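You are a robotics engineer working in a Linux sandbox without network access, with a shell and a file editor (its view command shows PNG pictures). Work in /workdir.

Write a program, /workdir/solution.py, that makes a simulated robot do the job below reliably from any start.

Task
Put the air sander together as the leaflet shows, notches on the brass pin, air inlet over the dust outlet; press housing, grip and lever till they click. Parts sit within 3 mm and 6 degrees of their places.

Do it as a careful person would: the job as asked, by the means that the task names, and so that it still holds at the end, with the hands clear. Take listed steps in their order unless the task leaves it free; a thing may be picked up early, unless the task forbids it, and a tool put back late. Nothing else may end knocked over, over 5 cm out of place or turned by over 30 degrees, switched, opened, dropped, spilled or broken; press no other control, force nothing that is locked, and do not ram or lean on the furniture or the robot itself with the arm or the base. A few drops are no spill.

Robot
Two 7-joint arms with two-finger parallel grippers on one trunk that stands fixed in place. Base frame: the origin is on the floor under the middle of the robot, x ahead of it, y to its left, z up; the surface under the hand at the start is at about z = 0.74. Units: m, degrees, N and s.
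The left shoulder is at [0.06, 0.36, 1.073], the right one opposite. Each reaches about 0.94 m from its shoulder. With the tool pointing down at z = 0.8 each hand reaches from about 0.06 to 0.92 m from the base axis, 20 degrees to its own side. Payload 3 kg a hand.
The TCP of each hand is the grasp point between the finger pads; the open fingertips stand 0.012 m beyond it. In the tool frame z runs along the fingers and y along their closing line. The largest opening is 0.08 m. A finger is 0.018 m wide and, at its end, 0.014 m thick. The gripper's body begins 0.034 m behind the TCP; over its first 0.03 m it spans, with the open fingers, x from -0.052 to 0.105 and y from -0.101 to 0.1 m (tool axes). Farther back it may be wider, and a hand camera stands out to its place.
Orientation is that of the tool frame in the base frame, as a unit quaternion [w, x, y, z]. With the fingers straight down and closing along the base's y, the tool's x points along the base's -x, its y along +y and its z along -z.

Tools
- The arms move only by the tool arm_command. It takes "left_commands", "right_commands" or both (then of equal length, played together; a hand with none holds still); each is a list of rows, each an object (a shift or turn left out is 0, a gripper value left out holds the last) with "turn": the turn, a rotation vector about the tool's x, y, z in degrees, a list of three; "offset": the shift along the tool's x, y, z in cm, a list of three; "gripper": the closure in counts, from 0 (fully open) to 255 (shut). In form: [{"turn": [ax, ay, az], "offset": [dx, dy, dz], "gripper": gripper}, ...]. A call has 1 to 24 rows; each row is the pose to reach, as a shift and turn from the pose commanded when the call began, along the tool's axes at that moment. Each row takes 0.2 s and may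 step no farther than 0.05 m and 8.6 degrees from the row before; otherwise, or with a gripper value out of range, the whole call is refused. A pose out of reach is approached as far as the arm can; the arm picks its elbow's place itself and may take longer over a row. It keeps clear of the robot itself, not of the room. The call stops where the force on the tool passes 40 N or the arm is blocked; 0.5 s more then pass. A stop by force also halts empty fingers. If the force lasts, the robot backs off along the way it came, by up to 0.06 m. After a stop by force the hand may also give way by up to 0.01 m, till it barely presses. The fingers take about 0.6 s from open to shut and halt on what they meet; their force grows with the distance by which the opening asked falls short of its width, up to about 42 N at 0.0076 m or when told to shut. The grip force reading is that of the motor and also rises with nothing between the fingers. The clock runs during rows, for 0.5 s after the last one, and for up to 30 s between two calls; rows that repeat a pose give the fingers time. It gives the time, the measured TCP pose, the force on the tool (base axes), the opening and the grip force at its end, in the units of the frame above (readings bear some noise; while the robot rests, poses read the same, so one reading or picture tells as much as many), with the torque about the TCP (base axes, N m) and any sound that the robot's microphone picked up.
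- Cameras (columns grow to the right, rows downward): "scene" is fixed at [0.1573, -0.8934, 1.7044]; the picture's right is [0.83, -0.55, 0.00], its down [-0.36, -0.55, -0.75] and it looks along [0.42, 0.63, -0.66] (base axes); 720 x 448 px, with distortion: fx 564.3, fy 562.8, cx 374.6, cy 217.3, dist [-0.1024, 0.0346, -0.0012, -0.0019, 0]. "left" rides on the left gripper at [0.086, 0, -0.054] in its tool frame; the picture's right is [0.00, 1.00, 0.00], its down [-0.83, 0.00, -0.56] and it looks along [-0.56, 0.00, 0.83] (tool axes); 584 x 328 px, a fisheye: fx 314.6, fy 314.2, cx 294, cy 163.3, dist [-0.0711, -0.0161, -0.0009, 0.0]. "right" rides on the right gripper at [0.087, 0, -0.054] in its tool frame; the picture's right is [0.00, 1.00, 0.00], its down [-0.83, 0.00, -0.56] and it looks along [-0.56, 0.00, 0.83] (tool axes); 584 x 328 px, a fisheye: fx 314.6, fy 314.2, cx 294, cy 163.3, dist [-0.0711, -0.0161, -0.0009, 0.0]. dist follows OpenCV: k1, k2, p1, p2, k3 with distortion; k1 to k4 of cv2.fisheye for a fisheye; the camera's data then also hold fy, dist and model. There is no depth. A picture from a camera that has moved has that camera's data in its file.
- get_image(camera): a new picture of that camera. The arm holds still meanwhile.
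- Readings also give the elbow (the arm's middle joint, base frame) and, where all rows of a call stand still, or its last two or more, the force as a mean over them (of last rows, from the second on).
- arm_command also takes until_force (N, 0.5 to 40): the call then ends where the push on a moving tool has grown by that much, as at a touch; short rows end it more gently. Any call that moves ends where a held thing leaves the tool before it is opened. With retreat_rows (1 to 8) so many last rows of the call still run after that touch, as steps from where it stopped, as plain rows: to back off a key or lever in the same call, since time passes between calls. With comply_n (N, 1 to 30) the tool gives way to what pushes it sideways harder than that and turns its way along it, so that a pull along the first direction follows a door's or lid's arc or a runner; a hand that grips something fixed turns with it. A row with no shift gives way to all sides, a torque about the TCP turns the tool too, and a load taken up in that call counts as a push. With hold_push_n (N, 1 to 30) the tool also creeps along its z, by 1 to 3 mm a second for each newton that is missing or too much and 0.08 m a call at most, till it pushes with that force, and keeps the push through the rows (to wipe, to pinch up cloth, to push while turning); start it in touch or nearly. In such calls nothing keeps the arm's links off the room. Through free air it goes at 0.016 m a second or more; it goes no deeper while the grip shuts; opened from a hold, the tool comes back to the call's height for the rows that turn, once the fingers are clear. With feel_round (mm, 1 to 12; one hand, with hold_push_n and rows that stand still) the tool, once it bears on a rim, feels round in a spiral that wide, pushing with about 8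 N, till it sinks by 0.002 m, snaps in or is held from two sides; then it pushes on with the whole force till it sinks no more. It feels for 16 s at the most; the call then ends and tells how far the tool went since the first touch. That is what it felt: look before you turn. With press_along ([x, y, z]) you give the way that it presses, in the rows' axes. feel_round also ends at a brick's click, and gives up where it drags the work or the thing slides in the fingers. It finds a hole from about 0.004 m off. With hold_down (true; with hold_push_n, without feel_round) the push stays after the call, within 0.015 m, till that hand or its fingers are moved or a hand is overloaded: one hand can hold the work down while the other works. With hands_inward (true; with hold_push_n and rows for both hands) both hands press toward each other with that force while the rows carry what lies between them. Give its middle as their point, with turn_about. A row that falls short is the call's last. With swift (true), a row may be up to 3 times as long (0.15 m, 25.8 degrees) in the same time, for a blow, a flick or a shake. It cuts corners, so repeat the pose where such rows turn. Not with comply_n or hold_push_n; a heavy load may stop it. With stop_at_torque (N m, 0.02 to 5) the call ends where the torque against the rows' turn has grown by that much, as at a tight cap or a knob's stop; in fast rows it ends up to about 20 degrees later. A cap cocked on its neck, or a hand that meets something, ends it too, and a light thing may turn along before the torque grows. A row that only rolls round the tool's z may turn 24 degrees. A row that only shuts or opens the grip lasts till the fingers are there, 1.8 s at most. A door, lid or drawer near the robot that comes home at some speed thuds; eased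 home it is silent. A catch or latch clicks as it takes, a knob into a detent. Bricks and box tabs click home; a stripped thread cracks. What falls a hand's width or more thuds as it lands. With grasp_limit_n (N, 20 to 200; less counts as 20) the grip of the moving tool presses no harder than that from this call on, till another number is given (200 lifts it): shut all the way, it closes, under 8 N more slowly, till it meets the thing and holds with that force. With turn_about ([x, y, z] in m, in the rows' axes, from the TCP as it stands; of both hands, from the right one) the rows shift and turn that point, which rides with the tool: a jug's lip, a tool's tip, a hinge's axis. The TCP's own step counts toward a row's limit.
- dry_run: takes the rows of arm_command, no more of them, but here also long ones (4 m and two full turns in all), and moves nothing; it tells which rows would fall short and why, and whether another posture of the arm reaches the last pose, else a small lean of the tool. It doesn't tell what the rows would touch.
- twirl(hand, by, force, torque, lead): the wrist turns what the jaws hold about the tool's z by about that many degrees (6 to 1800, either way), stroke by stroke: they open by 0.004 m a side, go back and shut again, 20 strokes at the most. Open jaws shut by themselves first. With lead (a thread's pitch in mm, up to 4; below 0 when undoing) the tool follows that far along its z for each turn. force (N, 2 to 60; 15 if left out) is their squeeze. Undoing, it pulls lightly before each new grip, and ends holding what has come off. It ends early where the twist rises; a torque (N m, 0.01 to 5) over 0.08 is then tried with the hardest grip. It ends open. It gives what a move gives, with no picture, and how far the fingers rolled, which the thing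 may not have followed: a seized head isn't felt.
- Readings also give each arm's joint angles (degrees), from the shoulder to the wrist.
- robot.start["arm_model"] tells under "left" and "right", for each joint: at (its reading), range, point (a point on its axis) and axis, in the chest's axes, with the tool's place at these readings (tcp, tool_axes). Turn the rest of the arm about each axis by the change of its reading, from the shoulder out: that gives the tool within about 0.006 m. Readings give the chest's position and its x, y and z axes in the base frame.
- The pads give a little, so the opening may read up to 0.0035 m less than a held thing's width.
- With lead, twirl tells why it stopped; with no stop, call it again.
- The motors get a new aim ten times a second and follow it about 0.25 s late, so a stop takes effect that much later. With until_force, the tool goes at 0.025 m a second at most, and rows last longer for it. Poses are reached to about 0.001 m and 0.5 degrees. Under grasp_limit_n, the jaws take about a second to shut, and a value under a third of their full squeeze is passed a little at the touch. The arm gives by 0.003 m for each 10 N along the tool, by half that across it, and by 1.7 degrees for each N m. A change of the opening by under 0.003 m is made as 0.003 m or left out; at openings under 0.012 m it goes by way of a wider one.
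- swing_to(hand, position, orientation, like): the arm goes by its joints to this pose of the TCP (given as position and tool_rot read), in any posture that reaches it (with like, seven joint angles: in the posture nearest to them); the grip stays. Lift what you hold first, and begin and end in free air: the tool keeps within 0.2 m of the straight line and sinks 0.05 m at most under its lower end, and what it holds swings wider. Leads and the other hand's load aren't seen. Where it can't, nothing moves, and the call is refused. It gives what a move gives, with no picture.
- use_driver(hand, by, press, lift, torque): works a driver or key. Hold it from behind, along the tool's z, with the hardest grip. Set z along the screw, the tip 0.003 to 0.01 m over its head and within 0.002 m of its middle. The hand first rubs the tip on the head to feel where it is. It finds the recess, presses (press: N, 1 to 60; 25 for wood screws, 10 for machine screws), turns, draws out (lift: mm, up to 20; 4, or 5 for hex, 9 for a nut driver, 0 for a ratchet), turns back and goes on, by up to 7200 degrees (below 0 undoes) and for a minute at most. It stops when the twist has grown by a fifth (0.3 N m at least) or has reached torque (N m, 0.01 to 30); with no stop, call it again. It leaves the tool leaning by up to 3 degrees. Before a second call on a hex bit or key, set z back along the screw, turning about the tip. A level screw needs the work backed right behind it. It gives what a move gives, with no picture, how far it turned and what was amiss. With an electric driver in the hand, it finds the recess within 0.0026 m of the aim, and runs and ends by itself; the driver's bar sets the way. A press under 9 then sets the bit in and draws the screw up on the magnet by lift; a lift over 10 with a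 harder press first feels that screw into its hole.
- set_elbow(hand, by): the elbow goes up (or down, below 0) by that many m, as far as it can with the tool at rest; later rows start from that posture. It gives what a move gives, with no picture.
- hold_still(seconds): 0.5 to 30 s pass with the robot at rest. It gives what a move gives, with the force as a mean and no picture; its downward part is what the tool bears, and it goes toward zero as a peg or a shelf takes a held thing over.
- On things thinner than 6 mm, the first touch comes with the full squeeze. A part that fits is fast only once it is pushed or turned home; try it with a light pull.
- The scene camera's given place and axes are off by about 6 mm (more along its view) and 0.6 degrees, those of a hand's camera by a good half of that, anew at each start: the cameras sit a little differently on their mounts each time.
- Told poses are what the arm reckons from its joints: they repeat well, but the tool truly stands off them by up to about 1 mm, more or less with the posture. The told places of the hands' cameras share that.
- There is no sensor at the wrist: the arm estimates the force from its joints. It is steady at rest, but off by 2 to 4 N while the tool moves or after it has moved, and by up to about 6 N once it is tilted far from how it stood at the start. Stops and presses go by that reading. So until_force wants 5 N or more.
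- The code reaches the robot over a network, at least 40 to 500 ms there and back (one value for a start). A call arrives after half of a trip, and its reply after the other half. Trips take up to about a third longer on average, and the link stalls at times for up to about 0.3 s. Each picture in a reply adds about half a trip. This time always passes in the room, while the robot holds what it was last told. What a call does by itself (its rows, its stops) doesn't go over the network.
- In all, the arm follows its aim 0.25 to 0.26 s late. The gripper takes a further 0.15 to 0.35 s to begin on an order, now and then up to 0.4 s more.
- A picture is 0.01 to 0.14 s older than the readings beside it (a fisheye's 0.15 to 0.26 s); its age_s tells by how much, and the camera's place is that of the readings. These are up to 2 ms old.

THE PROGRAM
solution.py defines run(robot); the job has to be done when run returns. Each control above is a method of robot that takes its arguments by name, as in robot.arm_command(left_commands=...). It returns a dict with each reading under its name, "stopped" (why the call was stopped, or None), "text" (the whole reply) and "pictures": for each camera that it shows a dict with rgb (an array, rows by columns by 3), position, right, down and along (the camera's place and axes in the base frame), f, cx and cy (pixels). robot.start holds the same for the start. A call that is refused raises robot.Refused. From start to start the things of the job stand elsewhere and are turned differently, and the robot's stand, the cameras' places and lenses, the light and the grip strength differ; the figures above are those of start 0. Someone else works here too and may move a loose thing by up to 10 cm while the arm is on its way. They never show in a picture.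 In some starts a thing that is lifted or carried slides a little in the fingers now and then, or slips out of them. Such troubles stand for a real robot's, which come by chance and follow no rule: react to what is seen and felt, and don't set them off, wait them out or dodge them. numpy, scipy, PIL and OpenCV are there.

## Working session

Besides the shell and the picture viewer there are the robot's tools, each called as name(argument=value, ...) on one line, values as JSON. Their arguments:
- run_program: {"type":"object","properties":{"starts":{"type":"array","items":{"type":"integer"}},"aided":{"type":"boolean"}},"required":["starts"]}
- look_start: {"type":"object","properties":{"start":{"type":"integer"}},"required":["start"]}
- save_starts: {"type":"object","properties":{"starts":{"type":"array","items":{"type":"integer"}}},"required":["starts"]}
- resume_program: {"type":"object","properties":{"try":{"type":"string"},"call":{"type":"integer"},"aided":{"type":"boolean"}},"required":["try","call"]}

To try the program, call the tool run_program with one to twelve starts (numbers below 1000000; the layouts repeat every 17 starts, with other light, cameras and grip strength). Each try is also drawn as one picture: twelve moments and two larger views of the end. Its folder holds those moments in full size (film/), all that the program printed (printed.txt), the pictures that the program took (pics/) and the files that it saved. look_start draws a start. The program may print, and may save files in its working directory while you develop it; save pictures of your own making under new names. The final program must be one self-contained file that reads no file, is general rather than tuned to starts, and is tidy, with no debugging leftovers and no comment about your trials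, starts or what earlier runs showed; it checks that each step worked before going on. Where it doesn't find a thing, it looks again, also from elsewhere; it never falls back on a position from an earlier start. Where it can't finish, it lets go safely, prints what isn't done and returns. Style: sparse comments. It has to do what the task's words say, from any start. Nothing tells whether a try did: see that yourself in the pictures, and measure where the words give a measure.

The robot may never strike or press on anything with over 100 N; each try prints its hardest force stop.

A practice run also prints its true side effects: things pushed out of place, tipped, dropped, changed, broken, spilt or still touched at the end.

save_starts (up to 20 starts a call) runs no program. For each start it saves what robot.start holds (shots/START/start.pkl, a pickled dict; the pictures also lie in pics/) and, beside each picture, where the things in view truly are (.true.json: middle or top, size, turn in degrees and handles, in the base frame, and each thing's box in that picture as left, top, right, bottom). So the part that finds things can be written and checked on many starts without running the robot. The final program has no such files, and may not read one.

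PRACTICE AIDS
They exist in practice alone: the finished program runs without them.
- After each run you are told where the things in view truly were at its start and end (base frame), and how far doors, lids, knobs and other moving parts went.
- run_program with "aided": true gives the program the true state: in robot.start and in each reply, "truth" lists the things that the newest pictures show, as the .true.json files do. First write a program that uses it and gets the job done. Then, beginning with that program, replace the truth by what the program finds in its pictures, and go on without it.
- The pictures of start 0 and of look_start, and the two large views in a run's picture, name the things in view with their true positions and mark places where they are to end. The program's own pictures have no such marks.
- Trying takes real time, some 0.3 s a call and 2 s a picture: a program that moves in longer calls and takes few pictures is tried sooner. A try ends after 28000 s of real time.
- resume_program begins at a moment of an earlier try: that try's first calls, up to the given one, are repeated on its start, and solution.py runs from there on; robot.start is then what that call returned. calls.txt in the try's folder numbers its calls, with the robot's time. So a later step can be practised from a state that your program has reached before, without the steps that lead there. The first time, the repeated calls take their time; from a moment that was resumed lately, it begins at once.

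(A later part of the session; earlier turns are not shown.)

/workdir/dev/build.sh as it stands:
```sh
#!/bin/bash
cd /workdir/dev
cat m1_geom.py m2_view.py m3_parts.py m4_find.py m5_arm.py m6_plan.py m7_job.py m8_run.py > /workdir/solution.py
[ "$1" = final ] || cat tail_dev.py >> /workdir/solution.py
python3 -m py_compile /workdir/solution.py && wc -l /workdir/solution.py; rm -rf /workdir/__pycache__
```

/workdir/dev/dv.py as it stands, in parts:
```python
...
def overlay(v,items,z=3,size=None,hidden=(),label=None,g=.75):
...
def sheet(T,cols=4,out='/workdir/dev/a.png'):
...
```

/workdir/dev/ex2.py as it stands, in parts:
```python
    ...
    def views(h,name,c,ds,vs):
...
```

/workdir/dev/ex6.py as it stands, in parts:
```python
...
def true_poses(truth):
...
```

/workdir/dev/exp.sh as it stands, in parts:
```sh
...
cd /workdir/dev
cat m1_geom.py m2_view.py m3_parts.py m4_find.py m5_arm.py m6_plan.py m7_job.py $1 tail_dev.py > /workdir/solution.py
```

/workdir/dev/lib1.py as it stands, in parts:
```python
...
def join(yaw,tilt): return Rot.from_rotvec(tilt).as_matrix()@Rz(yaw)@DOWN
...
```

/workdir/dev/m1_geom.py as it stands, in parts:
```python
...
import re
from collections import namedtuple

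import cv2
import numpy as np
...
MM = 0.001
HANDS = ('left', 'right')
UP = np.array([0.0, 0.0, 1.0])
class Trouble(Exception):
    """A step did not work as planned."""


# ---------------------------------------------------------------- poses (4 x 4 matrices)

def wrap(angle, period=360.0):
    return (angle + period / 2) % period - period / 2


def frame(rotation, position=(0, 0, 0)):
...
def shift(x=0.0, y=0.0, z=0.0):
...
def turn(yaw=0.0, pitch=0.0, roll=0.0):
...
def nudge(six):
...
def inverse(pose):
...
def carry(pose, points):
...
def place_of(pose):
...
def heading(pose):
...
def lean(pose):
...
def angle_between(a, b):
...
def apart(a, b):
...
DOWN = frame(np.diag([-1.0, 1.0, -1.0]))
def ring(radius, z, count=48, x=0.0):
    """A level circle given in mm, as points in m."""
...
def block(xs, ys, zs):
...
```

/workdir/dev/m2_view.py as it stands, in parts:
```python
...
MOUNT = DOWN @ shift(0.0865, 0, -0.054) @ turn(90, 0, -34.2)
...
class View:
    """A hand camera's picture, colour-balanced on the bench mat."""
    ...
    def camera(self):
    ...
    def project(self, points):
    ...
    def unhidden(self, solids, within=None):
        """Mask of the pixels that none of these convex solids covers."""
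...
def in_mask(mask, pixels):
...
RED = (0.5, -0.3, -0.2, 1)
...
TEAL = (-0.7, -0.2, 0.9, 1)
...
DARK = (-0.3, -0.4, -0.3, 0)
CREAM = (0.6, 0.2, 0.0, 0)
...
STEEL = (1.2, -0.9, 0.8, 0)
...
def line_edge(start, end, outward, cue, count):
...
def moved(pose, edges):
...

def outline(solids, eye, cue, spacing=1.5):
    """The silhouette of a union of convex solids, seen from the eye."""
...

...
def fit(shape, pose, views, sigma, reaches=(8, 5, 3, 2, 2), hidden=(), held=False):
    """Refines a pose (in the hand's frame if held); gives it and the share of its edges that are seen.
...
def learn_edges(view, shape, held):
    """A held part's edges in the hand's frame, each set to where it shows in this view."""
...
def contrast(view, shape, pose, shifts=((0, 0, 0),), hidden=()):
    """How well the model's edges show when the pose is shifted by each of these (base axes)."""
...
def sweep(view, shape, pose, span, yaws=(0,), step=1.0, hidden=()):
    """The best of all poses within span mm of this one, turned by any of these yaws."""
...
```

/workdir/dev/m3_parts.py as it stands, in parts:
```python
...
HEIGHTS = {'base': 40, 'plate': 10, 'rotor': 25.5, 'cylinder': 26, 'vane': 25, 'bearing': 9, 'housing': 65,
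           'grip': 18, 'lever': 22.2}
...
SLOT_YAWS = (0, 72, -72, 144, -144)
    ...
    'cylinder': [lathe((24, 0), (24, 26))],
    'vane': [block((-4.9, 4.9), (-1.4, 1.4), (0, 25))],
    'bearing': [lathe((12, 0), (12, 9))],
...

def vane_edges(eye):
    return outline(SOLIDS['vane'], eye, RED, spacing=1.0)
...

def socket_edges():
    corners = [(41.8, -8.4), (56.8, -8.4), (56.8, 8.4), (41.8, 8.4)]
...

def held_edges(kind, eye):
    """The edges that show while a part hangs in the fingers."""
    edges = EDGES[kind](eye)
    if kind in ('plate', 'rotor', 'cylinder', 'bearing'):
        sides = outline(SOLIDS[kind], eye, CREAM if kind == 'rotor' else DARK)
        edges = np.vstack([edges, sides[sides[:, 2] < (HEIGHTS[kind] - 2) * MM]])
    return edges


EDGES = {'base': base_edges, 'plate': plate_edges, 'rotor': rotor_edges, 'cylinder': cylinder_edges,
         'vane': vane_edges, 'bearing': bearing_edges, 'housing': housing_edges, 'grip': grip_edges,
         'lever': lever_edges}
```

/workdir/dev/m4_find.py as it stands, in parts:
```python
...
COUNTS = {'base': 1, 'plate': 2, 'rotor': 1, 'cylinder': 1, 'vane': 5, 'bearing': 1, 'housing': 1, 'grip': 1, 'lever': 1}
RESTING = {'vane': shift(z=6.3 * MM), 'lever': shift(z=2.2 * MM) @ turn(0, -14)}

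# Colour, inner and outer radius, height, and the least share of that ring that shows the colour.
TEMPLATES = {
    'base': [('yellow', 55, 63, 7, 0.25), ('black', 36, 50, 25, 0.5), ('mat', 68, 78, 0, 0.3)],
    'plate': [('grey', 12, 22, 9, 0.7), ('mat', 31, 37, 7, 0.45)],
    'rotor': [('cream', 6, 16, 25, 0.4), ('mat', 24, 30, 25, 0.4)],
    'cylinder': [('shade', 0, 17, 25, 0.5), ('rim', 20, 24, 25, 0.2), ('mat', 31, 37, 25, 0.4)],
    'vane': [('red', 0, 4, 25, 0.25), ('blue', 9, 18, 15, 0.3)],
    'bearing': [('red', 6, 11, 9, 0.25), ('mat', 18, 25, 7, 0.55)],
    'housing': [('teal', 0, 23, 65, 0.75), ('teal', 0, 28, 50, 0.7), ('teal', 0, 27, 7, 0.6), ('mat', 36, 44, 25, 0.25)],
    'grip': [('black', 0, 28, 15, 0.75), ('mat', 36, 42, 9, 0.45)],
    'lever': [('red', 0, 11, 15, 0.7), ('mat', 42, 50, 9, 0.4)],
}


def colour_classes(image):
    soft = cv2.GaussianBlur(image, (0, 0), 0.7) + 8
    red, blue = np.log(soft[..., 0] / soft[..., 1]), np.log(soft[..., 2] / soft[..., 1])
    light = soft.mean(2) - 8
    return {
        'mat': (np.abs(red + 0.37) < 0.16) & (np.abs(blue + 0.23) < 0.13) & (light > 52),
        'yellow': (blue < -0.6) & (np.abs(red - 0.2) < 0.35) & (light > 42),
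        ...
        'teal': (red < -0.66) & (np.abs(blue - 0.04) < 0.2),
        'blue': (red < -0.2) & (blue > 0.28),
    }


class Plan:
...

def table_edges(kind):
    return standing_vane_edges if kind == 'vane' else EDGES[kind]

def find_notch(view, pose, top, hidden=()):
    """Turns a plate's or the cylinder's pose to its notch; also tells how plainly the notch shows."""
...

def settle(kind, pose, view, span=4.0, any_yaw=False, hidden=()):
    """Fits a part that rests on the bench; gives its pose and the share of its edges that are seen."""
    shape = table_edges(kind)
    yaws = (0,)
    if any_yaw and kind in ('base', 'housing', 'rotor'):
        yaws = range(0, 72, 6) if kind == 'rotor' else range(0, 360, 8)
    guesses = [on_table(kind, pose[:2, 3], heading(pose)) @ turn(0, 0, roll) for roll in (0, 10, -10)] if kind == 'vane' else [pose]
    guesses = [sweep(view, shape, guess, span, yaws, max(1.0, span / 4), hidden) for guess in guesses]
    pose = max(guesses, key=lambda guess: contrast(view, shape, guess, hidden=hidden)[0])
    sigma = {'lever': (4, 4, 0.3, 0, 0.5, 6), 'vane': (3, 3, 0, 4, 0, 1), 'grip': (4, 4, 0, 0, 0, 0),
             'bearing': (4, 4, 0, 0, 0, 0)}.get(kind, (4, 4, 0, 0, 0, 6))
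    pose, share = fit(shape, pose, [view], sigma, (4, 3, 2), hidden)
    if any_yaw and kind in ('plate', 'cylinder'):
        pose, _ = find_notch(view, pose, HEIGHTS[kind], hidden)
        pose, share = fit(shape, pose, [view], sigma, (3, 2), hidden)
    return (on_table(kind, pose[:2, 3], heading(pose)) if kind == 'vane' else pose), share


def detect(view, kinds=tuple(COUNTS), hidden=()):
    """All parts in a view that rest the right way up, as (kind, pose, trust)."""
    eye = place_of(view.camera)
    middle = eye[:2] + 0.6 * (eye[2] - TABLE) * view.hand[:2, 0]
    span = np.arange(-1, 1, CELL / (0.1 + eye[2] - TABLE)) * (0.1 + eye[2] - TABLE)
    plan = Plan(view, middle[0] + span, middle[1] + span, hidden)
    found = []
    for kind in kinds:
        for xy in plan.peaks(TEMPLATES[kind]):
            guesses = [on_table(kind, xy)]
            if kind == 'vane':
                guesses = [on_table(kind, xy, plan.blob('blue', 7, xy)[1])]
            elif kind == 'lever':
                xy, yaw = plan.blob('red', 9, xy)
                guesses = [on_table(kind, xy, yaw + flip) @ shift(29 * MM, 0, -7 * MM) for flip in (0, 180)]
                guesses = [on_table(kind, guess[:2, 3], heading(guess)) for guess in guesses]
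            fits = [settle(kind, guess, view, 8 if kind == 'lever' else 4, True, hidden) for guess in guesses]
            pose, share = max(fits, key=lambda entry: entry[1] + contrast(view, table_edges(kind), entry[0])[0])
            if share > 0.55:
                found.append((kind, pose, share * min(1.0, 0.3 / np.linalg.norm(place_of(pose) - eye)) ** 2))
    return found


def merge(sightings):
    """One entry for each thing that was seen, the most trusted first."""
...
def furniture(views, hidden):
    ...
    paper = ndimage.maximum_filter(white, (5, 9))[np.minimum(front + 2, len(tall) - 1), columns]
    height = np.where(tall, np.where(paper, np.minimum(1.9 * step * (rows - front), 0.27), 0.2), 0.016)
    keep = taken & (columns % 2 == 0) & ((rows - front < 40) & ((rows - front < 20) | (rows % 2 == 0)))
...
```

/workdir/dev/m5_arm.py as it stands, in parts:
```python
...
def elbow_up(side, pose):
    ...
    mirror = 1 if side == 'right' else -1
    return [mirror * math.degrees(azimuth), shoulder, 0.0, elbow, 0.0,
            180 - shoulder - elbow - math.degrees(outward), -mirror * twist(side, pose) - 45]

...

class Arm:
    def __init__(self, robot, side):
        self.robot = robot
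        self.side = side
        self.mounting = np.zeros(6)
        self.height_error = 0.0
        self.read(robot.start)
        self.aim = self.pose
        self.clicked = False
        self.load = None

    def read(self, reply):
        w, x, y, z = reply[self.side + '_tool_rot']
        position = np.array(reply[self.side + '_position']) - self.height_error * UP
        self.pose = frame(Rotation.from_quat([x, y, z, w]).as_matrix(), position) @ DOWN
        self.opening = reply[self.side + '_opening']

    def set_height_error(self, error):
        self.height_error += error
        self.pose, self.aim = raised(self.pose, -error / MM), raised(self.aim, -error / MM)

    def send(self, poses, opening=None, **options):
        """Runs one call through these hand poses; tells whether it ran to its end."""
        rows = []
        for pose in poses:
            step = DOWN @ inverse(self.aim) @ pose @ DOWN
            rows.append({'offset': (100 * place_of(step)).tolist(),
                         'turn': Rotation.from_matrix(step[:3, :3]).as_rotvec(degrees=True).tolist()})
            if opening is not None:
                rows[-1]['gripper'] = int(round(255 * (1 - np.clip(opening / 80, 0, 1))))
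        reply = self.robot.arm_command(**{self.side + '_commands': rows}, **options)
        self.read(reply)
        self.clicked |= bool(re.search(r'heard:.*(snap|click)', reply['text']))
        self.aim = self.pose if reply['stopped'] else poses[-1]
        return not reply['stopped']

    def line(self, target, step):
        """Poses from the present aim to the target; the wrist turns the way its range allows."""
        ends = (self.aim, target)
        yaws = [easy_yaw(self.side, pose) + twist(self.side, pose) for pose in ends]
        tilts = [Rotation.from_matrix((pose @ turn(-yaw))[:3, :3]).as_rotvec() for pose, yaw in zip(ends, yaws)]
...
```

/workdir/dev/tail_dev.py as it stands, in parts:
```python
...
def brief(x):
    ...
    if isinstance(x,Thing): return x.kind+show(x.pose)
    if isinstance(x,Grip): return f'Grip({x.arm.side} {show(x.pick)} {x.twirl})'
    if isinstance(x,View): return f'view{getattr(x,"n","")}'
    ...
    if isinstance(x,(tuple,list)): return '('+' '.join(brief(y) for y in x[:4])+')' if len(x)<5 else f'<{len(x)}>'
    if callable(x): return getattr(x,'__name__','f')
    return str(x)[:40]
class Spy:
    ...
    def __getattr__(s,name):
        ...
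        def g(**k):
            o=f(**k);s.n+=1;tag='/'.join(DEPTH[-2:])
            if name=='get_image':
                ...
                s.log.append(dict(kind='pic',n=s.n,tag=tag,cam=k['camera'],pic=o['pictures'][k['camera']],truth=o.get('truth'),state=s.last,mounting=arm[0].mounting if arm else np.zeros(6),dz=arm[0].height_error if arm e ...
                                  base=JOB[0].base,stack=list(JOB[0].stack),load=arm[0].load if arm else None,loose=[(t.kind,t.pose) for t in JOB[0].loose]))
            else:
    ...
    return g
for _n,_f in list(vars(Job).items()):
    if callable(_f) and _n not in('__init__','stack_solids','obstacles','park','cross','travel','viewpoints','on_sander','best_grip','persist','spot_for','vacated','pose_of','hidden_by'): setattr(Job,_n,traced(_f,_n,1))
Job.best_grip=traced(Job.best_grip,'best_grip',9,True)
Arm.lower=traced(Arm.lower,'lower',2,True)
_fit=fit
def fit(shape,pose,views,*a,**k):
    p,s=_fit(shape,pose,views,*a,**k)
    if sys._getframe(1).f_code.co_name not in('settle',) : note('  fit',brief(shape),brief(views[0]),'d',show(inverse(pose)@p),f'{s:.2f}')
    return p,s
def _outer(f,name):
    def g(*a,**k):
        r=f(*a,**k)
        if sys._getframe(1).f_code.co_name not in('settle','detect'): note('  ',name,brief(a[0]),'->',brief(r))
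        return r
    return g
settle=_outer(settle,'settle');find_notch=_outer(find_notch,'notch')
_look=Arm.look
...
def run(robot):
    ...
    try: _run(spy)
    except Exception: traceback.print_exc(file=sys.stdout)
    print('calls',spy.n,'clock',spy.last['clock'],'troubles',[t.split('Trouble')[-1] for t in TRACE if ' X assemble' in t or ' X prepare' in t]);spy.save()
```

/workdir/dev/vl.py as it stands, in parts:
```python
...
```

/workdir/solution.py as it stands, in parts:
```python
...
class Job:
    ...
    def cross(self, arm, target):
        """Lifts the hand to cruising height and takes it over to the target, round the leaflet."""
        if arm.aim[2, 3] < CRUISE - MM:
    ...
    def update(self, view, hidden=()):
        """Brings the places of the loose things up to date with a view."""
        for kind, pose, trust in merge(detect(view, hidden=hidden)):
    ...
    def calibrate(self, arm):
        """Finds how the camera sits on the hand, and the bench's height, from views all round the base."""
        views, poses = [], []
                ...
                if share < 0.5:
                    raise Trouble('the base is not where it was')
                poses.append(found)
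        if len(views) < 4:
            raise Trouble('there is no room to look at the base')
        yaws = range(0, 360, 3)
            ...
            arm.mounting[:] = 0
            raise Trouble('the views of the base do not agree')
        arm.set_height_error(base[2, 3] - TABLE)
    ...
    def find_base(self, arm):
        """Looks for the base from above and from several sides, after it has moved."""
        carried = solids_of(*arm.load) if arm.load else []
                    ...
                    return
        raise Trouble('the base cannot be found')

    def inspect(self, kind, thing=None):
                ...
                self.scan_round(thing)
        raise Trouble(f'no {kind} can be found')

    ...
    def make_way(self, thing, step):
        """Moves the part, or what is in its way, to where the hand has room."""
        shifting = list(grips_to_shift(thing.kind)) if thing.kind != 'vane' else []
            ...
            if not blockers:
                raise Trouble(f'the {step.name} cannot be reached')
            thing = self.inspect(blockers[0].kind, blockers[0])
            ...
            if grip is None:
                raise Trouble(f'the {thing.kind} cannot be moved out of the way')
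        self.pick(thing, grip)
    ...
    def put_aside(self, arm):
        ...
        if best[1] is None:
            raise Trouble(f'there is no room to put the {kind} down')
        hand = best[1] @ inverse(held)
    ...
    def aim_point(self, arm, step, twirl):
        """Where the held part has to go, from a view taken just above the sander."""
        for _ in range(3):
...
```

View /workdir/dev/a.png

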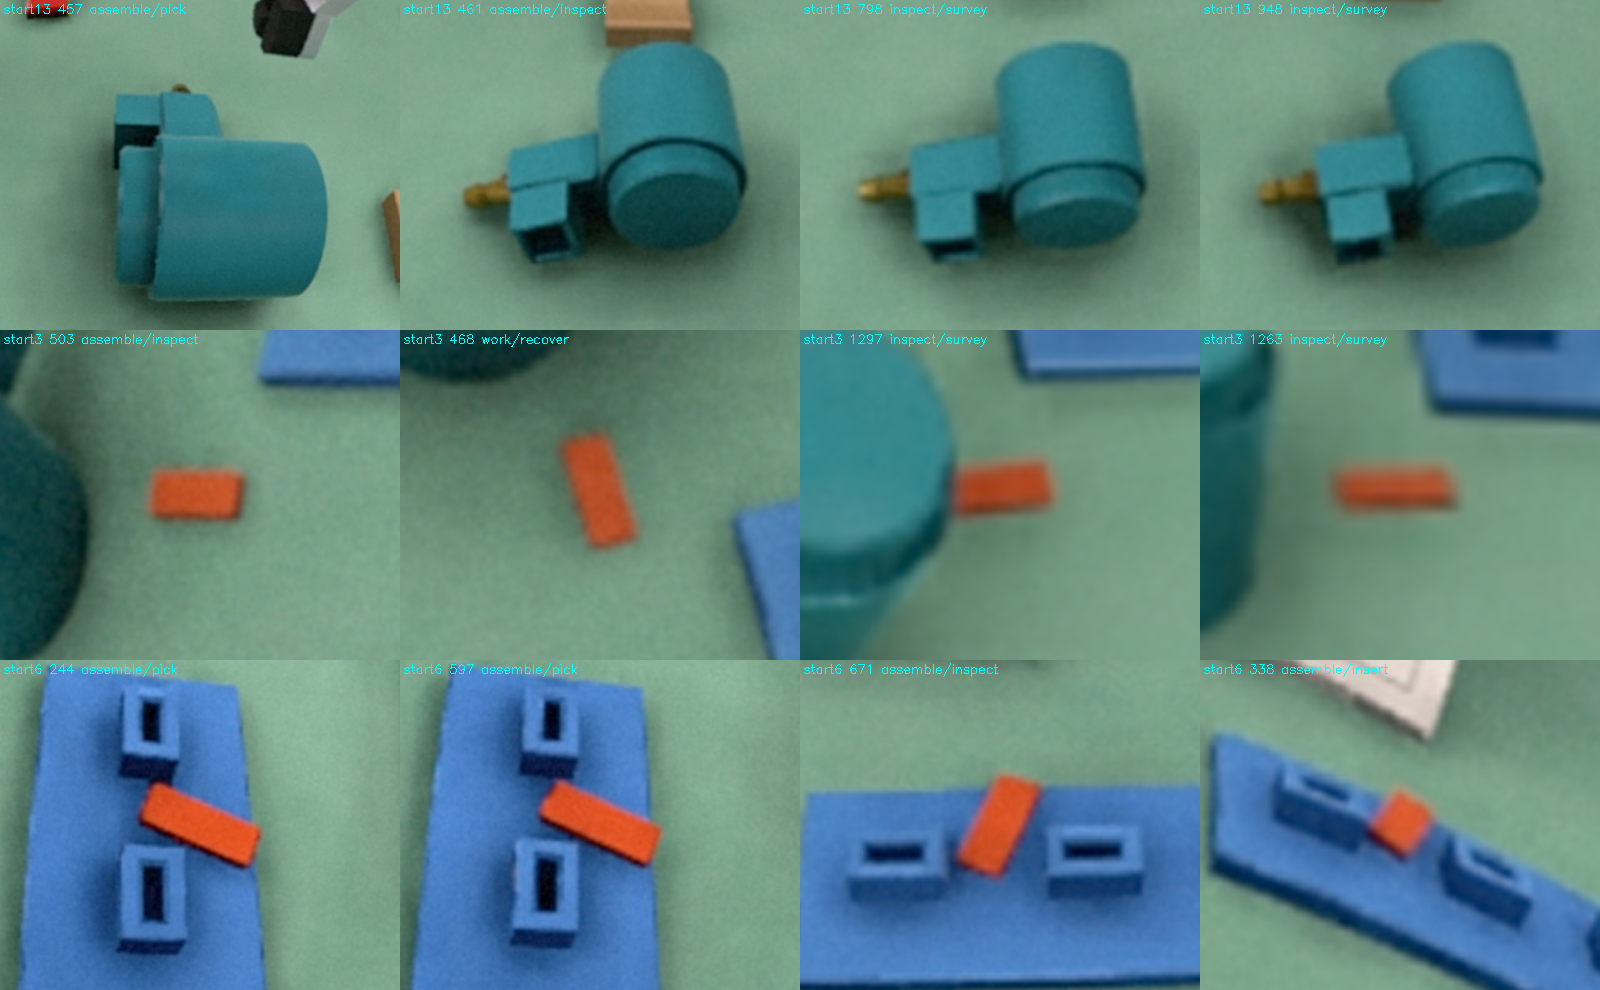

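```bash
cd /workdir/dev; mkdir -p old1; cp m*_*.py tail_dev.py old1/; python3 - <<'E'
import re
def sub(path,a,b,n=1):
    s=open(path).read();assert a in s,(path,a);open(path,'w').write(s.replace(a,b,n))
sub('m2_view.py','''def outline(solids, eye''','''def placed(shape, pose):
    """A shape that lies in this pose within the frame."""
    return lambda eye: moved(pose, shape(carry(inverse(pose), eye)))


def outline(solids, eye''')
s=open('m3_parts.py').read()
a=s.index('def vane_edges');b=s.index('def socket_edges')
s=s[:a]+'''def vane_edges(eye, above=19):
    """The top of a standing vane; its short edges count more, as only they fix it lengthwise."""
    edges = outline(SOLIDS['vane'], eye, RED, spacing=1.0)
    if abs(eye[0]) > abs(eye[1]):
        end = math.copysign(1, eye[0])
        edges = np.vstack([edges, line_edge((4.7 * end, -1.2, 25), (4.7 * end, 1.2, 25), (end, 0, 0), CREAM, 3)])
    edges = edges[edges[:, 2] > above * MM]
    return np.repeat(edges, 1 + 2 * (np.abs(edges[:, 4]) > 0.9), axis=0)


def vane_tip_edges(eye):
    """The lower end of a vane that hangs edge-on below the fingers."""
    end = math.copysign(4.4, eye[0])
    sides = [line_edge((end, side * 1.4, 1.2), (end, side * 1.4, 9), (0, side, 0), RED, 10) for side in (-1, 1)]
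    return np.vstack([*sides, line_edge((end, -1, 0.5), (end, 1, 0.5), (0, 0, -1), RED, 8)])


'''+s[b:]
s=s.replace("'vane': [block((-4.9, 4.9), (-1.4, 1.4), (0, 25))]","'vane': [block((-4.7, 4.7), (-1.4, 1.4), (0, 25))]")
a=s.index('def held_edges')
s=s[:a]+'''def held_edges(kind, eye):
    """The edges that show while a part hangs in the fingers."""
    edges = EDGES[kind](eye)
    if kind in ('plate', 'rotor', 'cylinder', 'bearing'):
        sides = outline(SOLIDS[kind], eye, CREAM if kind == 'rotor' else DARK)
        edges = np.vstack([edges, sides[sides[:, 2] < (HEIGHTS[kind] - 2) * MM]])
    return edges


def fitted_edges(kind, lowest, eye):
    """The edges that show once a part is on the sander."""
    if kind == 'vane':
        return outline([block((-4.5, 4.5), (-1.3, 1.3), (24.8, 25))], eye, RED, spacing=0.6)
    edges = EDGES[kind](eye)
    if lowest:
        edges[edges[:, 12] > 0, 9:] = STEEL
    return edges


def silhouette(kind, eye):
    cue = {'vane': RED, 'housing': TEAL, 'rotor': CREAM}.get(kind, DARK)
    return outline(SOLIDS[kind][:4], eye, cue, spacing=1.0 if kind == 'vane' else 2.0)


EDGES = {'base': base_edges, 'plate': plate_edges, 'rotor': rotor_edges, 'cylinder': cylinder_edges,
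         'vane': vane_edges, 'bearing': bearing_edges, 'housing': housing_edges, 'grip': grip_edges,
         'lever': lever_edges}
'''
open('m3_parts.py','w').write(s)

s=open('m4_find.py').read()
s=s.replace('''RESTING = {'vane': shift(z=6.3 * MM), 'lever': shift(z=2.2 * MM) @ turn(0, -14)}
''','''RESTING = {'vane': shift(z=6.3 * MM), 'lever': shift(z=2.2 * MM) @ turn(0, -14)}


def on_side(kind, height, spin=0.0):
    return shift(z=height * MM) @ turn(0, 0, 90) @ turn(spin) @ shift(z=-HEIGHTS[kind] / 2 * MM)


# Other ways in which a part can come to lie.
FALLEN = {
    'vane': [on_side('vane', 1.4), on_side('vane', 7.7), np.eye(4)],
    'rotor': [on_side('rotor', 17)],
    'cylinder': [on_side('cylinder', 24)],
    'housing': [on_side('housing', 28.5, -15), on_side('housing', 28.5, 195)],
}
''')
s=s.replace('''(mat', 42, 50, 9, 0.4)],
}''','XX')
s=s.replace('''    'lever': [('red', 0, 11, 15, 0.7), ('mat', 42, 50, 9, 0.4)],
}
''','''    'lever': [('red', 0, 11, 15, 0.7), ('mat', 42, 50, 9, 0.4)],
}
FALLEN_TEMPLATES = {
    'vane': [('red', 0, 4, 7, 0.7), ('ground', 17, 25, 7, 0.4)],
    'rotor': [('cream', 0, 10, 15, 0.5), ('ground', 26, 34, 15, 0.4)],
    'cylinder': [('dull', 0, 14, 25, 0.7), ('ground', 32, 40, 25, 0.4)],
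    'housing': [('teal', 0, 24, 25, 0.8), ('ground', 45, 55, 25, 0.3)],
}
''')
s=s.replace("    return {\n        'mat':","    classes = {\n        'mat':")
s=s.replace('''        'blue': (red < -0.2) & (blue > 0.28),
    }
''','''        'blue': (red < -0.2) & (blue > 0.28),
    }
    return dict(classes, ground=classes['mat'] | classes['blue'], dull=classes['shade'] | classes['rim'])
''')
a=s.index('def table_edges');b=s.index('def find_notch');s=s[:a]+'''def has_fallen(pose):
    return lean(pose) > 45


def plan_of(view, hidden=()):
    eye = place_of(view.camera)
    middle = eye[:2] + 0.6 * (eye[2] - TABLE) * view.hand[:2, 0]
    span = np.arange(-1, 1, CELL / (0.1 + eye[2] - TABLE)) * (0.1 + eye[2] - TABLE)
    return Plan(view, middle[0] + span, middle[1] + span, hidden)


'''+s[b:]
a=s.index('def settle');b=s.index('def merge')
s=s[:a]+'''def settle(kind, pose, view, span=4.0, any_yaw=False, hidden=()):
    """Fits a part that may have slid and turned on what it rests on; gives its pose and the share of its edges seen."""
    spot = shift(*place_of(pose))
    rest = inverse(spot) @ pose
    shape = placed(partial(silhouette, kind) if has_fallen(pose) else EDGES[kind], rest)
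    yaws = {'base': range(0, 360, 8), 'housing': range(0, 360, 8), 'rotor': range(0, 72, 6)}.get(kind, (0,))
    spot = sweep(view, shape, spot, span, yaws if any_yaw else (0,), 0.75 if kind == 'vane' else max(1.0, span / 4), hidden)
    sigma = (4, 4, 0, 0, 0, {'vane': 2, 'grip': 0, 'bearing': 0}.get(kind, 6))
    spot, share = fit(shape, spot, [view], sigma, (4, 3, 2), hidden)
    if any_yaw and kind in ('plate', 'cylinder'):
        pose, _ = find_notch(view, spot @ rest, HEIGHTS[kind], hidden)
        spot, share = fit(shape, pose @ inverse(rest), [view], sigma, (3, 2), hidden)
    return spot @ rest, share


def vane_foot(pose, view):
    """An upright pose at the foot of a vane whose top is known; it may lean in its pocket."""
    top = shift(z=25 * MM)
    leaning = max((pose @ top @ turn(0, 0, roll) @ inverse(top) for roll in range(-12, 13, 2)),
                  key=lambda guess: contrast(view, partial(vane_edges, above=9), guess)[0])
    return frame(pose[:3, :3], place_of(leaning))


def detect(view, kinds=tuple(COUNTS), hidden=()):
    """All parts in a view that rest the right way up, as (kind, pose, trust)."""
    plan, found = plan_of(view, hidden), []
    for kind in kinds:
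        for xy in plan.peaks(TEMPLATES[kind]):
            guesses = [on_table(kind, xy)]
            if kind == 'vane':
                guesses = [on_table(kind, xy, plan.blob('blue', 7, xy)[1])]
            elif kind == 'lever':
                xy, yaw = plan.blob('red', 9, xy)
                guesses = [on_table(kind, xy, yaw + flip) @ shift(29 * MM, 0, -7 * MM) for flip in (0, 180)]
                guesses = [on_table(kind, guess[:2, 3], heading(guess)) for guess in guesses]
            fits = [settle(kind, guess, view, 8 if kind in ('lever', 'vane') else 4, True, hidden) for guess in guesses]
            pose, share = max(fits, key=lambda entry: entry[1] + contrast(view, EDGES[kind], entry[0])[0])
            if share > 0.55 and not (kind == 'vane' and lies_flat(pose, view)):
                distance = np.linalg.norm(place_of(pose) - place_of(view.camera))
                found.append((kind, pose, share * min(1.0, 0.3 / distance) ** 2))
    return found


def fit_fallen(kind, place, rest, views):
    """The best fit of a part that lies like this where the first view shows the place, and its share of edges."""
    shape, eye = placed(partial(silhouette, kind), rest), place_of(views[0].camera)
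    middle = TABLE + carry(rest, UP * HEIGHTS[kind] / 2 * MM)[2]
    xy = (eye + (place - eye) * (middle - eye[2]) / (place[2] - eye[2]))[:2]
    span, step = {'vane': (9, 1.0), 'housing': (24, 2.0)}.get(kind, (12, 1.5))
    spot = sweep(views[0], shape, shift(*xy, TABLE), span, range(0, 360 if kind == 'housing' else 180, 10), step)
    spot, share = fit(shape, spot, views[:1], (4, 4, 0, 0, 0, 8), (6, 4, 2))
    if len(views) > 1:
        tilt = 4 * has_fallen(rest)
        spot, share = fit(shape, spot, views, (3, 3, tilt / 4, tilt, tilt, 20), (6, 4, 3, 2))
    return spot @ rest, share


def lies_flat(pose, view):
    """Whether what was taken for a standing vane shows the outline of a lying one."""
    return fit_fallen('vane', carry(pose, UP * 18 * MM), FALLEN['vane'][1], [view])[1] > 0.93


'''+s[b:]
open('m4_find.py','w').write(s)
sub('m1_geom.py','from collections import namedtuple\n','from collections import namedtuple\nfrom functools import partial\n')
sub('m4_find.py',"np.minimum(1.9 * step * (rows - front), 0.27)","np.clip(1.9 * step * (rows - front - 1.5), 0.004, 0.27)")
E
cat > f2.py <<'E'
from pics import *
import time
T=[]
for run,kind,pairs in (('015_start13','housing',((461,457),(457,461),(681,474))),('015_start3','vane',((503,468),(468,535),(1237,503))),('015_start6','vane',((597,671),(244,274),(671,597)))):
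    V=logviews(run)
    for a,b in pairs:
        v=V[a];t=[t for t in v.truth if kind in t['name'] and t['tilt']>30][0]
        hid=[s for k,p in v.loose if k!=kind or apart(p,shift(*t['centre']))>.03 and kind=='vane' for s in solids_of(k,p)]
        P=plan_of(v,hid).peaks(FALLEN_TEMPLATES[kind]);print(run,a,t['centre'],np.round(P,3).tolist())
        xy=min(P,key=lambda p:np.linalg.norm(p-t['centre'][:2]));z=FALLEN_TEMPLATES[kind][0][3]
        t0=time.time();F=[fit_fallen(kind,np.r_[xy,TABLE+z*MM],r,[v,V[b]]) for r in FALLEN[kind]]
        for p,s in F: print('   ',show(p@shift(z=HEIGHTS[kind]/2*MM)),round(s,2))
        p,s=max(F,key=lambda e:e[1]);print(time.time()-t0,[ (k,show(q)) for k,q,_ in detect(v,(kind,))])
        T.append(overlay(v,[(partial(silhouette,kind),p)],None,(260,260)))
sheet(T,6)
E
python3 f2.py
```

```text
015_start13 461 [0.466, -0.312, 0.761] [[0.516, -0.342], [0.488, -0.344], [0.452, -0.338], [0.454, -0.3], [0.476, -0.318]]
    [479.60 -339.07 767.57 | 93.0 16.3 91.3] 0.34
    [467.89 -339.25 768.56 | 91.7 15.8 -88.7] 0.79
1.6224684715270996 []
015_start13 457 [0.466, -0.312, 0.761] [[0.473, -0.336], [0.453, -0.302], [0.499, -0.324]]
    [455.32 -328.86 768.28 | 26.2 13.4 87.4] 0.16
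    [467.81 -339.28 768.41 | 91.7 15.0 -89.0] 0.78
1.5360989570617676 []
015_start13 681 [0.466, -0.312, 0.761] [[0.475, -0.345], [0.451, -0.301], [0.451, -0.329], [0.503, -0.345], [0.477, -0.317]]
    [471.36 -339.10 768.64 | 91.7 16.1 92.0] 0.41
    [469.21 -339.80 767.32 | 91.8 12.2 -88.3] 0.89
1.6805543899536133 []
015_start3 503 [0.691, -0.097, 0.741] [[0.688, -0.103]]
    [690.89 -95.93 741.49 | 3.4 0.1 87.8] 1.0
    [689.34 -98.95 746.91 | 1.5 0.2 88.8] 0.8
    [688.49 -104.40 752.50 | 117.6 0.0 0.0] 0.35
0.2518911361694336 [('vane', '[744.29 -247.82 746.30 | 91.6 0.0 0.0]'), ('vane', '[743.61 -287.51 746.30 | 91.6 0.0 0.0]')]
015_start3 468 [0.691, -0.097, 0.741] [[0.689, -0.097]]
    [690.84 -95.95 741.64 | 3.4 0.1 88.0] 1.0
    [689.45 -98.94 746.74 | 1.9 0.0 90.0] 0.8
    [688.84 -104.42 752.50 | 124.6 0.0 0.0] 0.34
0.26287221908569336 []
015_start3 1237 [0.691, -0.097, 0.741] [[0.69, -0.098]]
    [691.08 -96.66 741.69 | 4.4 0.1 89.7] 0.95
    [688.92 -96.81 746.89 | 4.6 -0.0 90.6] 0.83
    [687.31 -88.58 752.50 | 90.9 0.0 0.0] 0.43
0.24885940551757812 []
015_start6 597 [0.839, -0.074, 0.747] [[0.838, -0.075]]
    [840.14 -71.43 742.73 | 64.7 -0.4 90.2] 0.38
    [839.00 -73.77 747.59 | 69.3 1.6 92.2] 0.84
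    [830.06 -78.61 752.50 | 162.1 0.0 0.0] 0.19
0.26401805877685547 [('vane', '[827.29 -85.49 746.30 | 90.0 0.0 0.0]')]
015_start6 244 [0.839, -0.073, 0.747] [[0.839, -0.074]]
    [839.79 -69.42 742.51 | 69.9 0.3 90.7] 0.54
    [839.16 -72.48 747.02 | 70.2 5.9 90.2] 0.97
    [831.96 -69.24 752.50 | 159.8 0.0 0.0] 0.21
0.25896143913269043 [('vane', '[827.37 -133.55 746.30 | 92.7 0.0 0.0]'), ('vane', '[825.44 -29.87 746.30 | 92.8 0.0 0.0]')]
015_start6 671 [0.839, -0.074, 0.747] [[0.838, -0.074]]
    [839.84 -72.28 742.79 | 67.2 -0.3 89.7] 0.47
    [839.00 -73.77 747.60 | 69.3 1.7 92.2] 0.84
    [832.37 -72.54 752.50 | 138.2 0.0 0.0] 0.22
0.2624623775482178 []
```

View /workdir/dev/a.png

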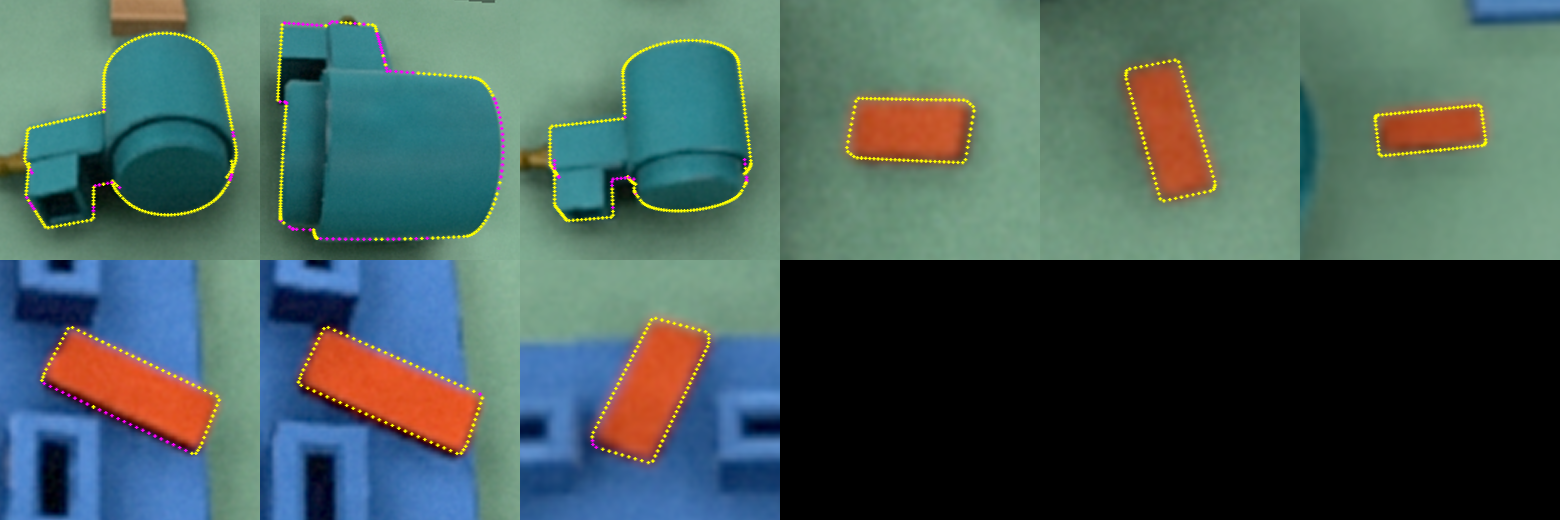

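```bash
cd /workdir/dev; python3 - <<'E'
def sub(path,a,b,n=1):
    s=open(path).read();assert a in s,(path,a);open(path,'w').write(s.replace(a,b,n))
sub('m3_parts.py',"'vane': [block((-4.7, 4.7), (-1.4, 1.4), (0, 25))]","'vane': [block((-4.9, 4.9), (-1.4, 1.4), (0, 25))]")
sub('m3_parts.py',"outline(SOLIDS['vane'], eye, RED, spacing=1.0)\n    if abs","outline([block((-4.7, 4.7), (-1.4, 1.4), (0, 25))], eye, RED, spacing=1.0)\n    if abs")
E
cat > f3.py <<'E'
from vl import *
def sc(p,v):
    q,s=fit_fallen('vane', carry(p, UP * 18 * MM), FALLEN['vane'][1], [v]);return s,contrast(v,partial(silhouette,'vane'),q)[0],contrast(v,partial(vane_edges,above=9),vane_foot(p,v))[0]
R=[]
for i,v in enumerate(vane_views('insp')):
    t=target(v);st=[s for s in v.truth if s['name']=='vane stand'][0]
    p,s=settle('vane',on_table('vane',t['centre'][:2],st['yaw']),v,6);R.append([t['tilt'],s,*sc(p,v)])
R=np.array(R);print(R[R[:,0]>30]);R=R[R[:,0]<30];print(np.percentile(R,[0,10,50,90,100],axis=0))
V=logviews('015_start6');R=[]
for n,v in V.items():
    if 'survey' not in v.tag and 'inspect' not in v.tag: continue
    for t in v.truth:
        if t['name']=='rotor vane' and t['centre'][2]<.77 and in_mask(v.clear,v.project(np.array([t['centre']])))[0] and np.linalg.norm(place_of(v.camera)-t['centre'])<.5:
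            p,s=settle('vane',on_table('vane',t['centre'][:2],90),v,8);R.append([t['tilt'],s,*sc(p,v),np.linalg.norm(place_of(v.camera)-t['centre'])])
R=np.array(R)
for q in (R[R[:,0]>30],R[R[:,0]<30]): print(len(q));print(np.percentile(q,[0,10,50,90,100],axis=0))
E
python3 f3.py
```

```text
[[90.    0.73  0.97  0.97  0.41]]
[[0.   1.   0.39 0.32 0.36]
 [0.   1.   0.45 0.55 0.47]
 [0.   1.   0.53 0.61 0.95]
 [7.   1.   0.59 0.64 0.98]
 [8.   1.   0.67 0.8  0.99]]
56
[[90.    0.05  0.36  0.19  0.02  0.23]
 [90.    0.08  0.8   0.92  0.05  0.23]
 [90.    0.76  0.97  0.97  0.4   0.23]
 [90.    1.    1.    0.98  0.57  0.46]
 [90.    1.    1.    0.98  0.88  0.47]]
47
[[0.   0.77 0.42 0.52 0.39 0.22]
 [0.   0.93 0.55 0.62 0.71 0.22]
 [0.   1.   0.74 0.76 0.87 0.35]
 [6.   1.   0.91 0.88 0.97 0.48]
 [8.   1.   0.99 0.93 0.98 0.5 ]]
```

```bash
cd /workdir/dev; python3 - <<'E'
def sub(path,a,b,n=1):
    s=open(path).read();assert a in s,(path,a);open(path,'w').write(s.replace(a,b,n))
sub('m4_find.py',"if share > 0.55 and not (kind == 'vane' and lies_flat(pose, view)):","if share > 0.55:")
sub('m4_find.py',"""    return fit_fallen('vane', carry(pose, UP * 18 * MM), FALLEN['vane'][1], [view])[1] > 0.93
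""","""    flat, _ = fit_fallen('vane', carry(pose, UP * 18 * MM), FALLEN['vane'][1], [view])
    return contrast(view, partial(silhouette, 'vane'), flat)[0] > 0.85
""")
s=open('m5_arm.py').read()
a=s.index('class Arm:')
s=s[:a]+'''class Arm:
    def __init__(self, robot, side):
        self.robot = robot
        self.side = side
        self.mounting = np.zeros(6)
        self.height_error = 0.0
        self.read(robot.start)
        self.aim = self.pose
        self.clicked = False
        self.load = None
        self.snags = []

    @property
    def parked(self):
        return apart(self.aim, RESTS[self.side]) < 10 * MM

    def strain(self, pose):
        """A cost that is zero for easy poses and infinite out of reach; poses that gave trouble cost more."""
        if not reaches(self.side, pose) or pose[1, 3] * (1 if self.side == 'right' else -1) > 0.22:
            return math.inf
        snags = sum(apart(pose, snag) < 20 * MM and angle_between(pose, snag) < 12 for snag in self.snags)
        return (twist(self.side, pose) / 100) ** 4 + (max(0, stretch(self.side, pose) - 0.62) / 0.06) ** 2 + 3 * snags

    def read(self, reply):
        w, x, y, z = reply[self.side + '_tool_rot']
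        position = np.array(reply[self.side + '_position']) - self.height_error * UP
        self.pose = frame(Rotation.from_quat([x, y, z, w]).as_matrix(), position) @ DOWN
        self.opening = reply[self.side + '_opening']

    def took(self, reply, target):
        """Takes in the reply to a move; tells whether it ran to its end."""
        self.read(reply)
        self.aim = self.pose if reply['stopped'] else target
        self.clicked |= bool(re.search(r'heard:.*(snap|click)', reply['text']))
        if self.load and ('left the tool' in str(reply['stopped']) or self.opening / MM < 0.9 * self.load.width - 0.8):
            kind, self.load = self.load.kind, None
            raise Dropped(kind, place_of(self.pose))
        return not reply['stopped']

    def set_height_error(self, error):
        self.height_error += error
        self.pose, self.aim = raised(self.pose, -error / MM), raised(self.aim, -error / MM)

    def send(self, poses, opening=None, **options):
        """Runs one call through these hand poses."""
        rows = []
        for pose in poses:
            step = DOWN @ inverse(self.aim) @ pose @ DOWN
            rows.append({'offset': (100 * place_of(step)).tolist(),
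                         'turn': Rotation.from_matrix(step[:3, :3]).as_rotvec(degrees=True).tolist()})
            if opening is not None:
                rows[-1]['gripper'] = int(round(255 * (1 - np.clip(opening / 80, 0, 1))))
        return self.took(self.robot.arm_command(**{self.side + '_commands': rows}, **options), poses[-1])

    def line(self, target, step):
        """Poses from the present aim to the target; the wrist turns the way its range allows."""
        ends = (self.aim, target)
        yaws = [easy_yaw(self.side, pose) + twist(self.side, pose) for pose in ends]
        tilts = [Rotation.from_matrix((pose @ turn(-yaw))[:3, :3]).as_rotvec() for pose, yaw in zip(ends, yaws)]
        way = place_of(target) - place_of(self.aim)
        swing = abs(yaws[1] - yaws[0]) + math.degrees(np.linalg.norm(tilts[1] - tilts[0]))
        count = max(1, math.ceil(np.linalg.norm(way) / (step * MM) - 1e-6), math.ceil(swing / 8))
        return [nudge([*(place_of(self.aim) + u * way), *(tilts[0] + u * (tilts[1] - tilts[0]))])
                @ turn(yaws[0] + u * (yaws[1] - yaws[0])) for u in np.arange(1, count + 1) / count]

    def glide(self, target, step=40.0, opening=None, **options):
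        poses = self.line(target, step) + [target]
        return all(self.send(poses[k:k + 24], opening, **options) for k in range(0, len(poses), 24))

    def move(self, target, step=40.0, opening=None):
        """A move through free air, in rows of at most step mm."""
        for _ in range(2):
            if not self.glide(target, step, opening):
                raise Trouble(f'the {self.side} arm was stopped on its way')
            if np.linalg.norm(place_of(self.pose) - place_of(target)) < 1.5 * MM and angle_between(self.pose, target) < 1:
                return
            self.aim = self.pose
        if np.linalg.norm(place_of(self.pose) - place_of(target)) > 4 * MM or angle_between(self.pose, target) > 3:
            raise Trouble(f'the {self.side} arm fell short')

    def swing(self, target):
        """Goes to the target in short joint moves, which keep the elbow up."""
        poses = self.line(target, 10)
        hops = math.ceil(np.linalg.norm(place_of(target) - place_of(self.aim)) / 0.16 + 1e-6)
        for hop in range(1, hops + 1):
            pose = poses[max(0, round(hop * len(poses) / hops) - 1)]
            x, y, z, w = Rotation.from_matrix((pose @ DOWN)[:3, :3]).as_quat().tolist()
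            try:
                reply = self.robot.swing_to(hand=self.side, position=(place_of(pose) + self.height_error * UP).tolist(),
                                            orientation=[w, x, y, z], like=elbow_up(self.side, pose))
            except self.robot.Refused:
                self.move(pose, 25)
                continue
            if not self.took(reply, pose):
                raise Trouble(f'the {self.side} arm was stopped on its way')

    def home_in(self, target, tolerance=(0.25, 0.25), tries=8):
        """Comes down onto the target until the joints' friction leaves the hand close enough to it."""
        offset = np.zeros(3)
        for attempt in range(tries):
            aim = shift(*offset) @ target
            steps = ((1.5, 6), (0, 6), (0, 4), (0, 2), (0, 0), (0, 0))
            if not self.send([aim @ shift(side * MM, side * MM, up * MM) for side, up in steps]):
                raise Trouble(f'the {self.side} arm was stopped on its way')
            miss = place_of(self.pose) - place_of(target)
            slack = 1 + max(0, attempt - 2) * 0.25
            if np.all(np.abs(miss @ target[:3, :2]) < slack * np.array(tolerance) * MM):
                break
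            offset -= np.clip(miss, -3 * MM, 3 * MM) * (0.9 if attempt == 0 else 0.5)

    def lower(self, target, step=1.5, force=7.0, axis=UP):
        """Goes down along the axis to the target's depth, or till it touches; gives the mm left."""
        self.glide(shift(*axis * (axis @ place_of(target - self.aim))) @ self.aim, step, until_force=force)
        return float(axis @ place_of(self.pose - target)) / MM

    def set_opening(self, mm):
        self.send([self.aim] * 2, mm)

    def look(self):
        picture = self.robot.get_image(camera=self.side)['pictures'][self.side]
        return View(picture, place_of(self.pose), self.opening, self.mounting)
'''
s=s.replace('''    return [mirror * math.degrees(azimuth), shoulder, 0.0, elbow, 0.0,
            180 - shoulder - elbow - math.degrees(outward), -mirror * twist(side, pose) - 45]''','''    return [mirror * math.degrees(azimuth), shoulder, 0.0, elbow, 0.0,
            180 - shoulder - elbow - math.degrees(outward), float(-mirror * twist(side, pose) - 45)]''')
open('m5_arm.py','w').write(s)
sub('m1_geom.py','''    """A step did not work as planned."""
''','''    """A step did not work as planned."""


class Dropped(Trouble):
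    def __init__(self, kind, place):
        super().__init__(f'the {kind} has slipped out of the fingers')
        self.kind = kind
        self.place = place
''')
E
cat > m6_plan.py <<'E'


# ---------------------------------------------------------------- choosing grips

CRUISE = TABLE + 0.2

# Height of the TCP on the part, and the opening that is read while it is held (mm).
Hold = namedtuple('Hold', 'height width')
HOLDS = {
    'plate': Hold(15.5, 46.8), 'rotor': Hold(24, 32.9), 'cylinder': Hold(24, 47.4), 'vane': Hold(29.5, 2.1),
    'bearing': Hold(14.5, 22.4), 'housing': Hold(48, 57.2), 'grip': Hold(15, 54.5), 'lever': Hold(24.5, 20.5),
}

# A part's seat in the base's frame, and how far above it (mm) the part first engages, is let go,
# and may still stand once it is on.
Step = namedtuple('Step', 'name kind seat entry release proud')
STEPS = [
    Step('lower end plate', 'plate', shift(z=40 * MM), 57, 10.5, 2.5),
    Step('rotor', 'rotor', shift(z=50 * MM), 47, -1, 2.5),
    Step('cylinder', 'cylinder', shift(-0.2 * MM, 0, 50 * MM), 35.5, -1, 2.5),
    *(Step(f'vane {k + 1}', 'vane', turn(yaw) @ shift(radius * MM, 0, 50 * MM), 25.5, release, 19)
      for k, (yaw, radius, release) in enumerate(zip(SLOT_YAWS, (13, 13, 13, 12.5, 12.5), (11, 11, 11, 19, 19)))),
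    Step('upper end plate', 'plate', shift(z=76 * MM), 21, -1, 2.5),
    Step('bearing', 'bearing', shift(z=86 * MM), 11, -1, 9.5),
    Step('housing', 'housing', shift(z=40 * MM), 46, 3, 7),
    Step('palm grip', 'grip', shift(z=93 * MM), 12, -1, 9),
    Step('lever', 'lever', shift(49.3 * MM, 0, 100.5 * MM), 7.5, -1, 4.5),
]
PRESSED = ('bearing', 'housing', 'grip', 'lever')
CARRIERS = {'vane': 'rotor', 'grip': 'housing', 'lever': 'housing'}

# pick: the hand in the frame of the lying part; held: the part in the hand's frame;
# width: the opening when held (mm); twirl: the part's turn on its seat.
Grip = namedtuple('Grip', 'cost pick held width twirl')


def plain_grip(cost, hand, width, twirl=0):
    return Grip(cost, hand, inverse(hand), width, twirl)


def wide_opening(width):
    return min(80.0, width + (26 if width < 5 or width > 50 else 21))


def clearance(pose, opening, points):
    """The gap in mm between these points and the hand with all that is above it."""
    x, y, z = carry(inverse(pose), points).T / MM
    near = (np.abs(x) < 200) & (np.abs(y) < 200)
    if not near.any():
        return 60.0
    x, y, z = x[near], np.abs(y[near]), z[near]
    boxes = ((-10, 10, opening / 2 + 16, -12), (-12, 12, opening / 2 + 34, 12), (-105, 52, 101, 34), (-120, 65, 105, 64))
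    gaps = np.array([[np.maximum(back - x, x - front), y - side, bottom - z] for back, front, side, bottom in boxes])
    return float(min(60, (np.linalg.norm(np.maximum(gaps, 0), axis=1) + np.minimum(gaps.max(1), 0)).min()))


def lowest_corner(pose):
    return carry(pose, block((-105, 52), (-101, 101), (34,)))[:, 2].min()


def crowding(gap):
    return math.inf if gap < 2 else (max(0, 22 - gap) / 8) ** 2


def grips_to_fit(step):
    """Ways to take a part so that it can go straight to its seat."""
    kind, (height, width) = step.kind, HOLDS[step.kind]
    up = shift(z=height * MM)
    if kind == 'vane':
        # The fingers sit outward of the vane's middle to clear the shaft. A leaning hand tips the vane in its pocket.
        pivot = shift(z=4.5 * MM)
        for flip, tip, twirl in itertools.product((0, 180), (0, 4, -4, 8, -8, 11, -11, 14, -14), (0, 180)):
            hand = shift(3 * MM if twirl == 0 else -3 * MM) @ up
            pick = turn(flip) @ pivot @ turn(0, 0, tip) @ inverse(pivot) @ hand
            yield Grip((tip / 6) ** 2 + (twirl == 0), pick, inverse(hand), width, twirl)
        return
    if kind == 'lever':
        hands = [(2 * (yaw == 0), shift(-4 * MM) @ up @ turn(yaw)) for yaw in (0, 180)]
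    else:
        widest = {'plate': 60, 'cylinder': 60, 'housing': 40}.get(kind, 90)
        hands = [((abs(wrap(yaw, 180)) / 40) ** 2 * (widest < 90), up @ turn(yaw))
                 for yaw in range(0, 360, 10) if abs(wrap(yaw, 180)) <= widest]
    twirls = {'rotor': SLOT_YAWS, 'bearing': range(0, 360, 45), 'grip': range(0, 360, 45)}.get(kind, (0,))
    for (cost, hand), twirl in itertools.product(hands, twirls):
        if kind != 'rotor' or abs(wrap(twirl + heading(hand), 180)) < 45:
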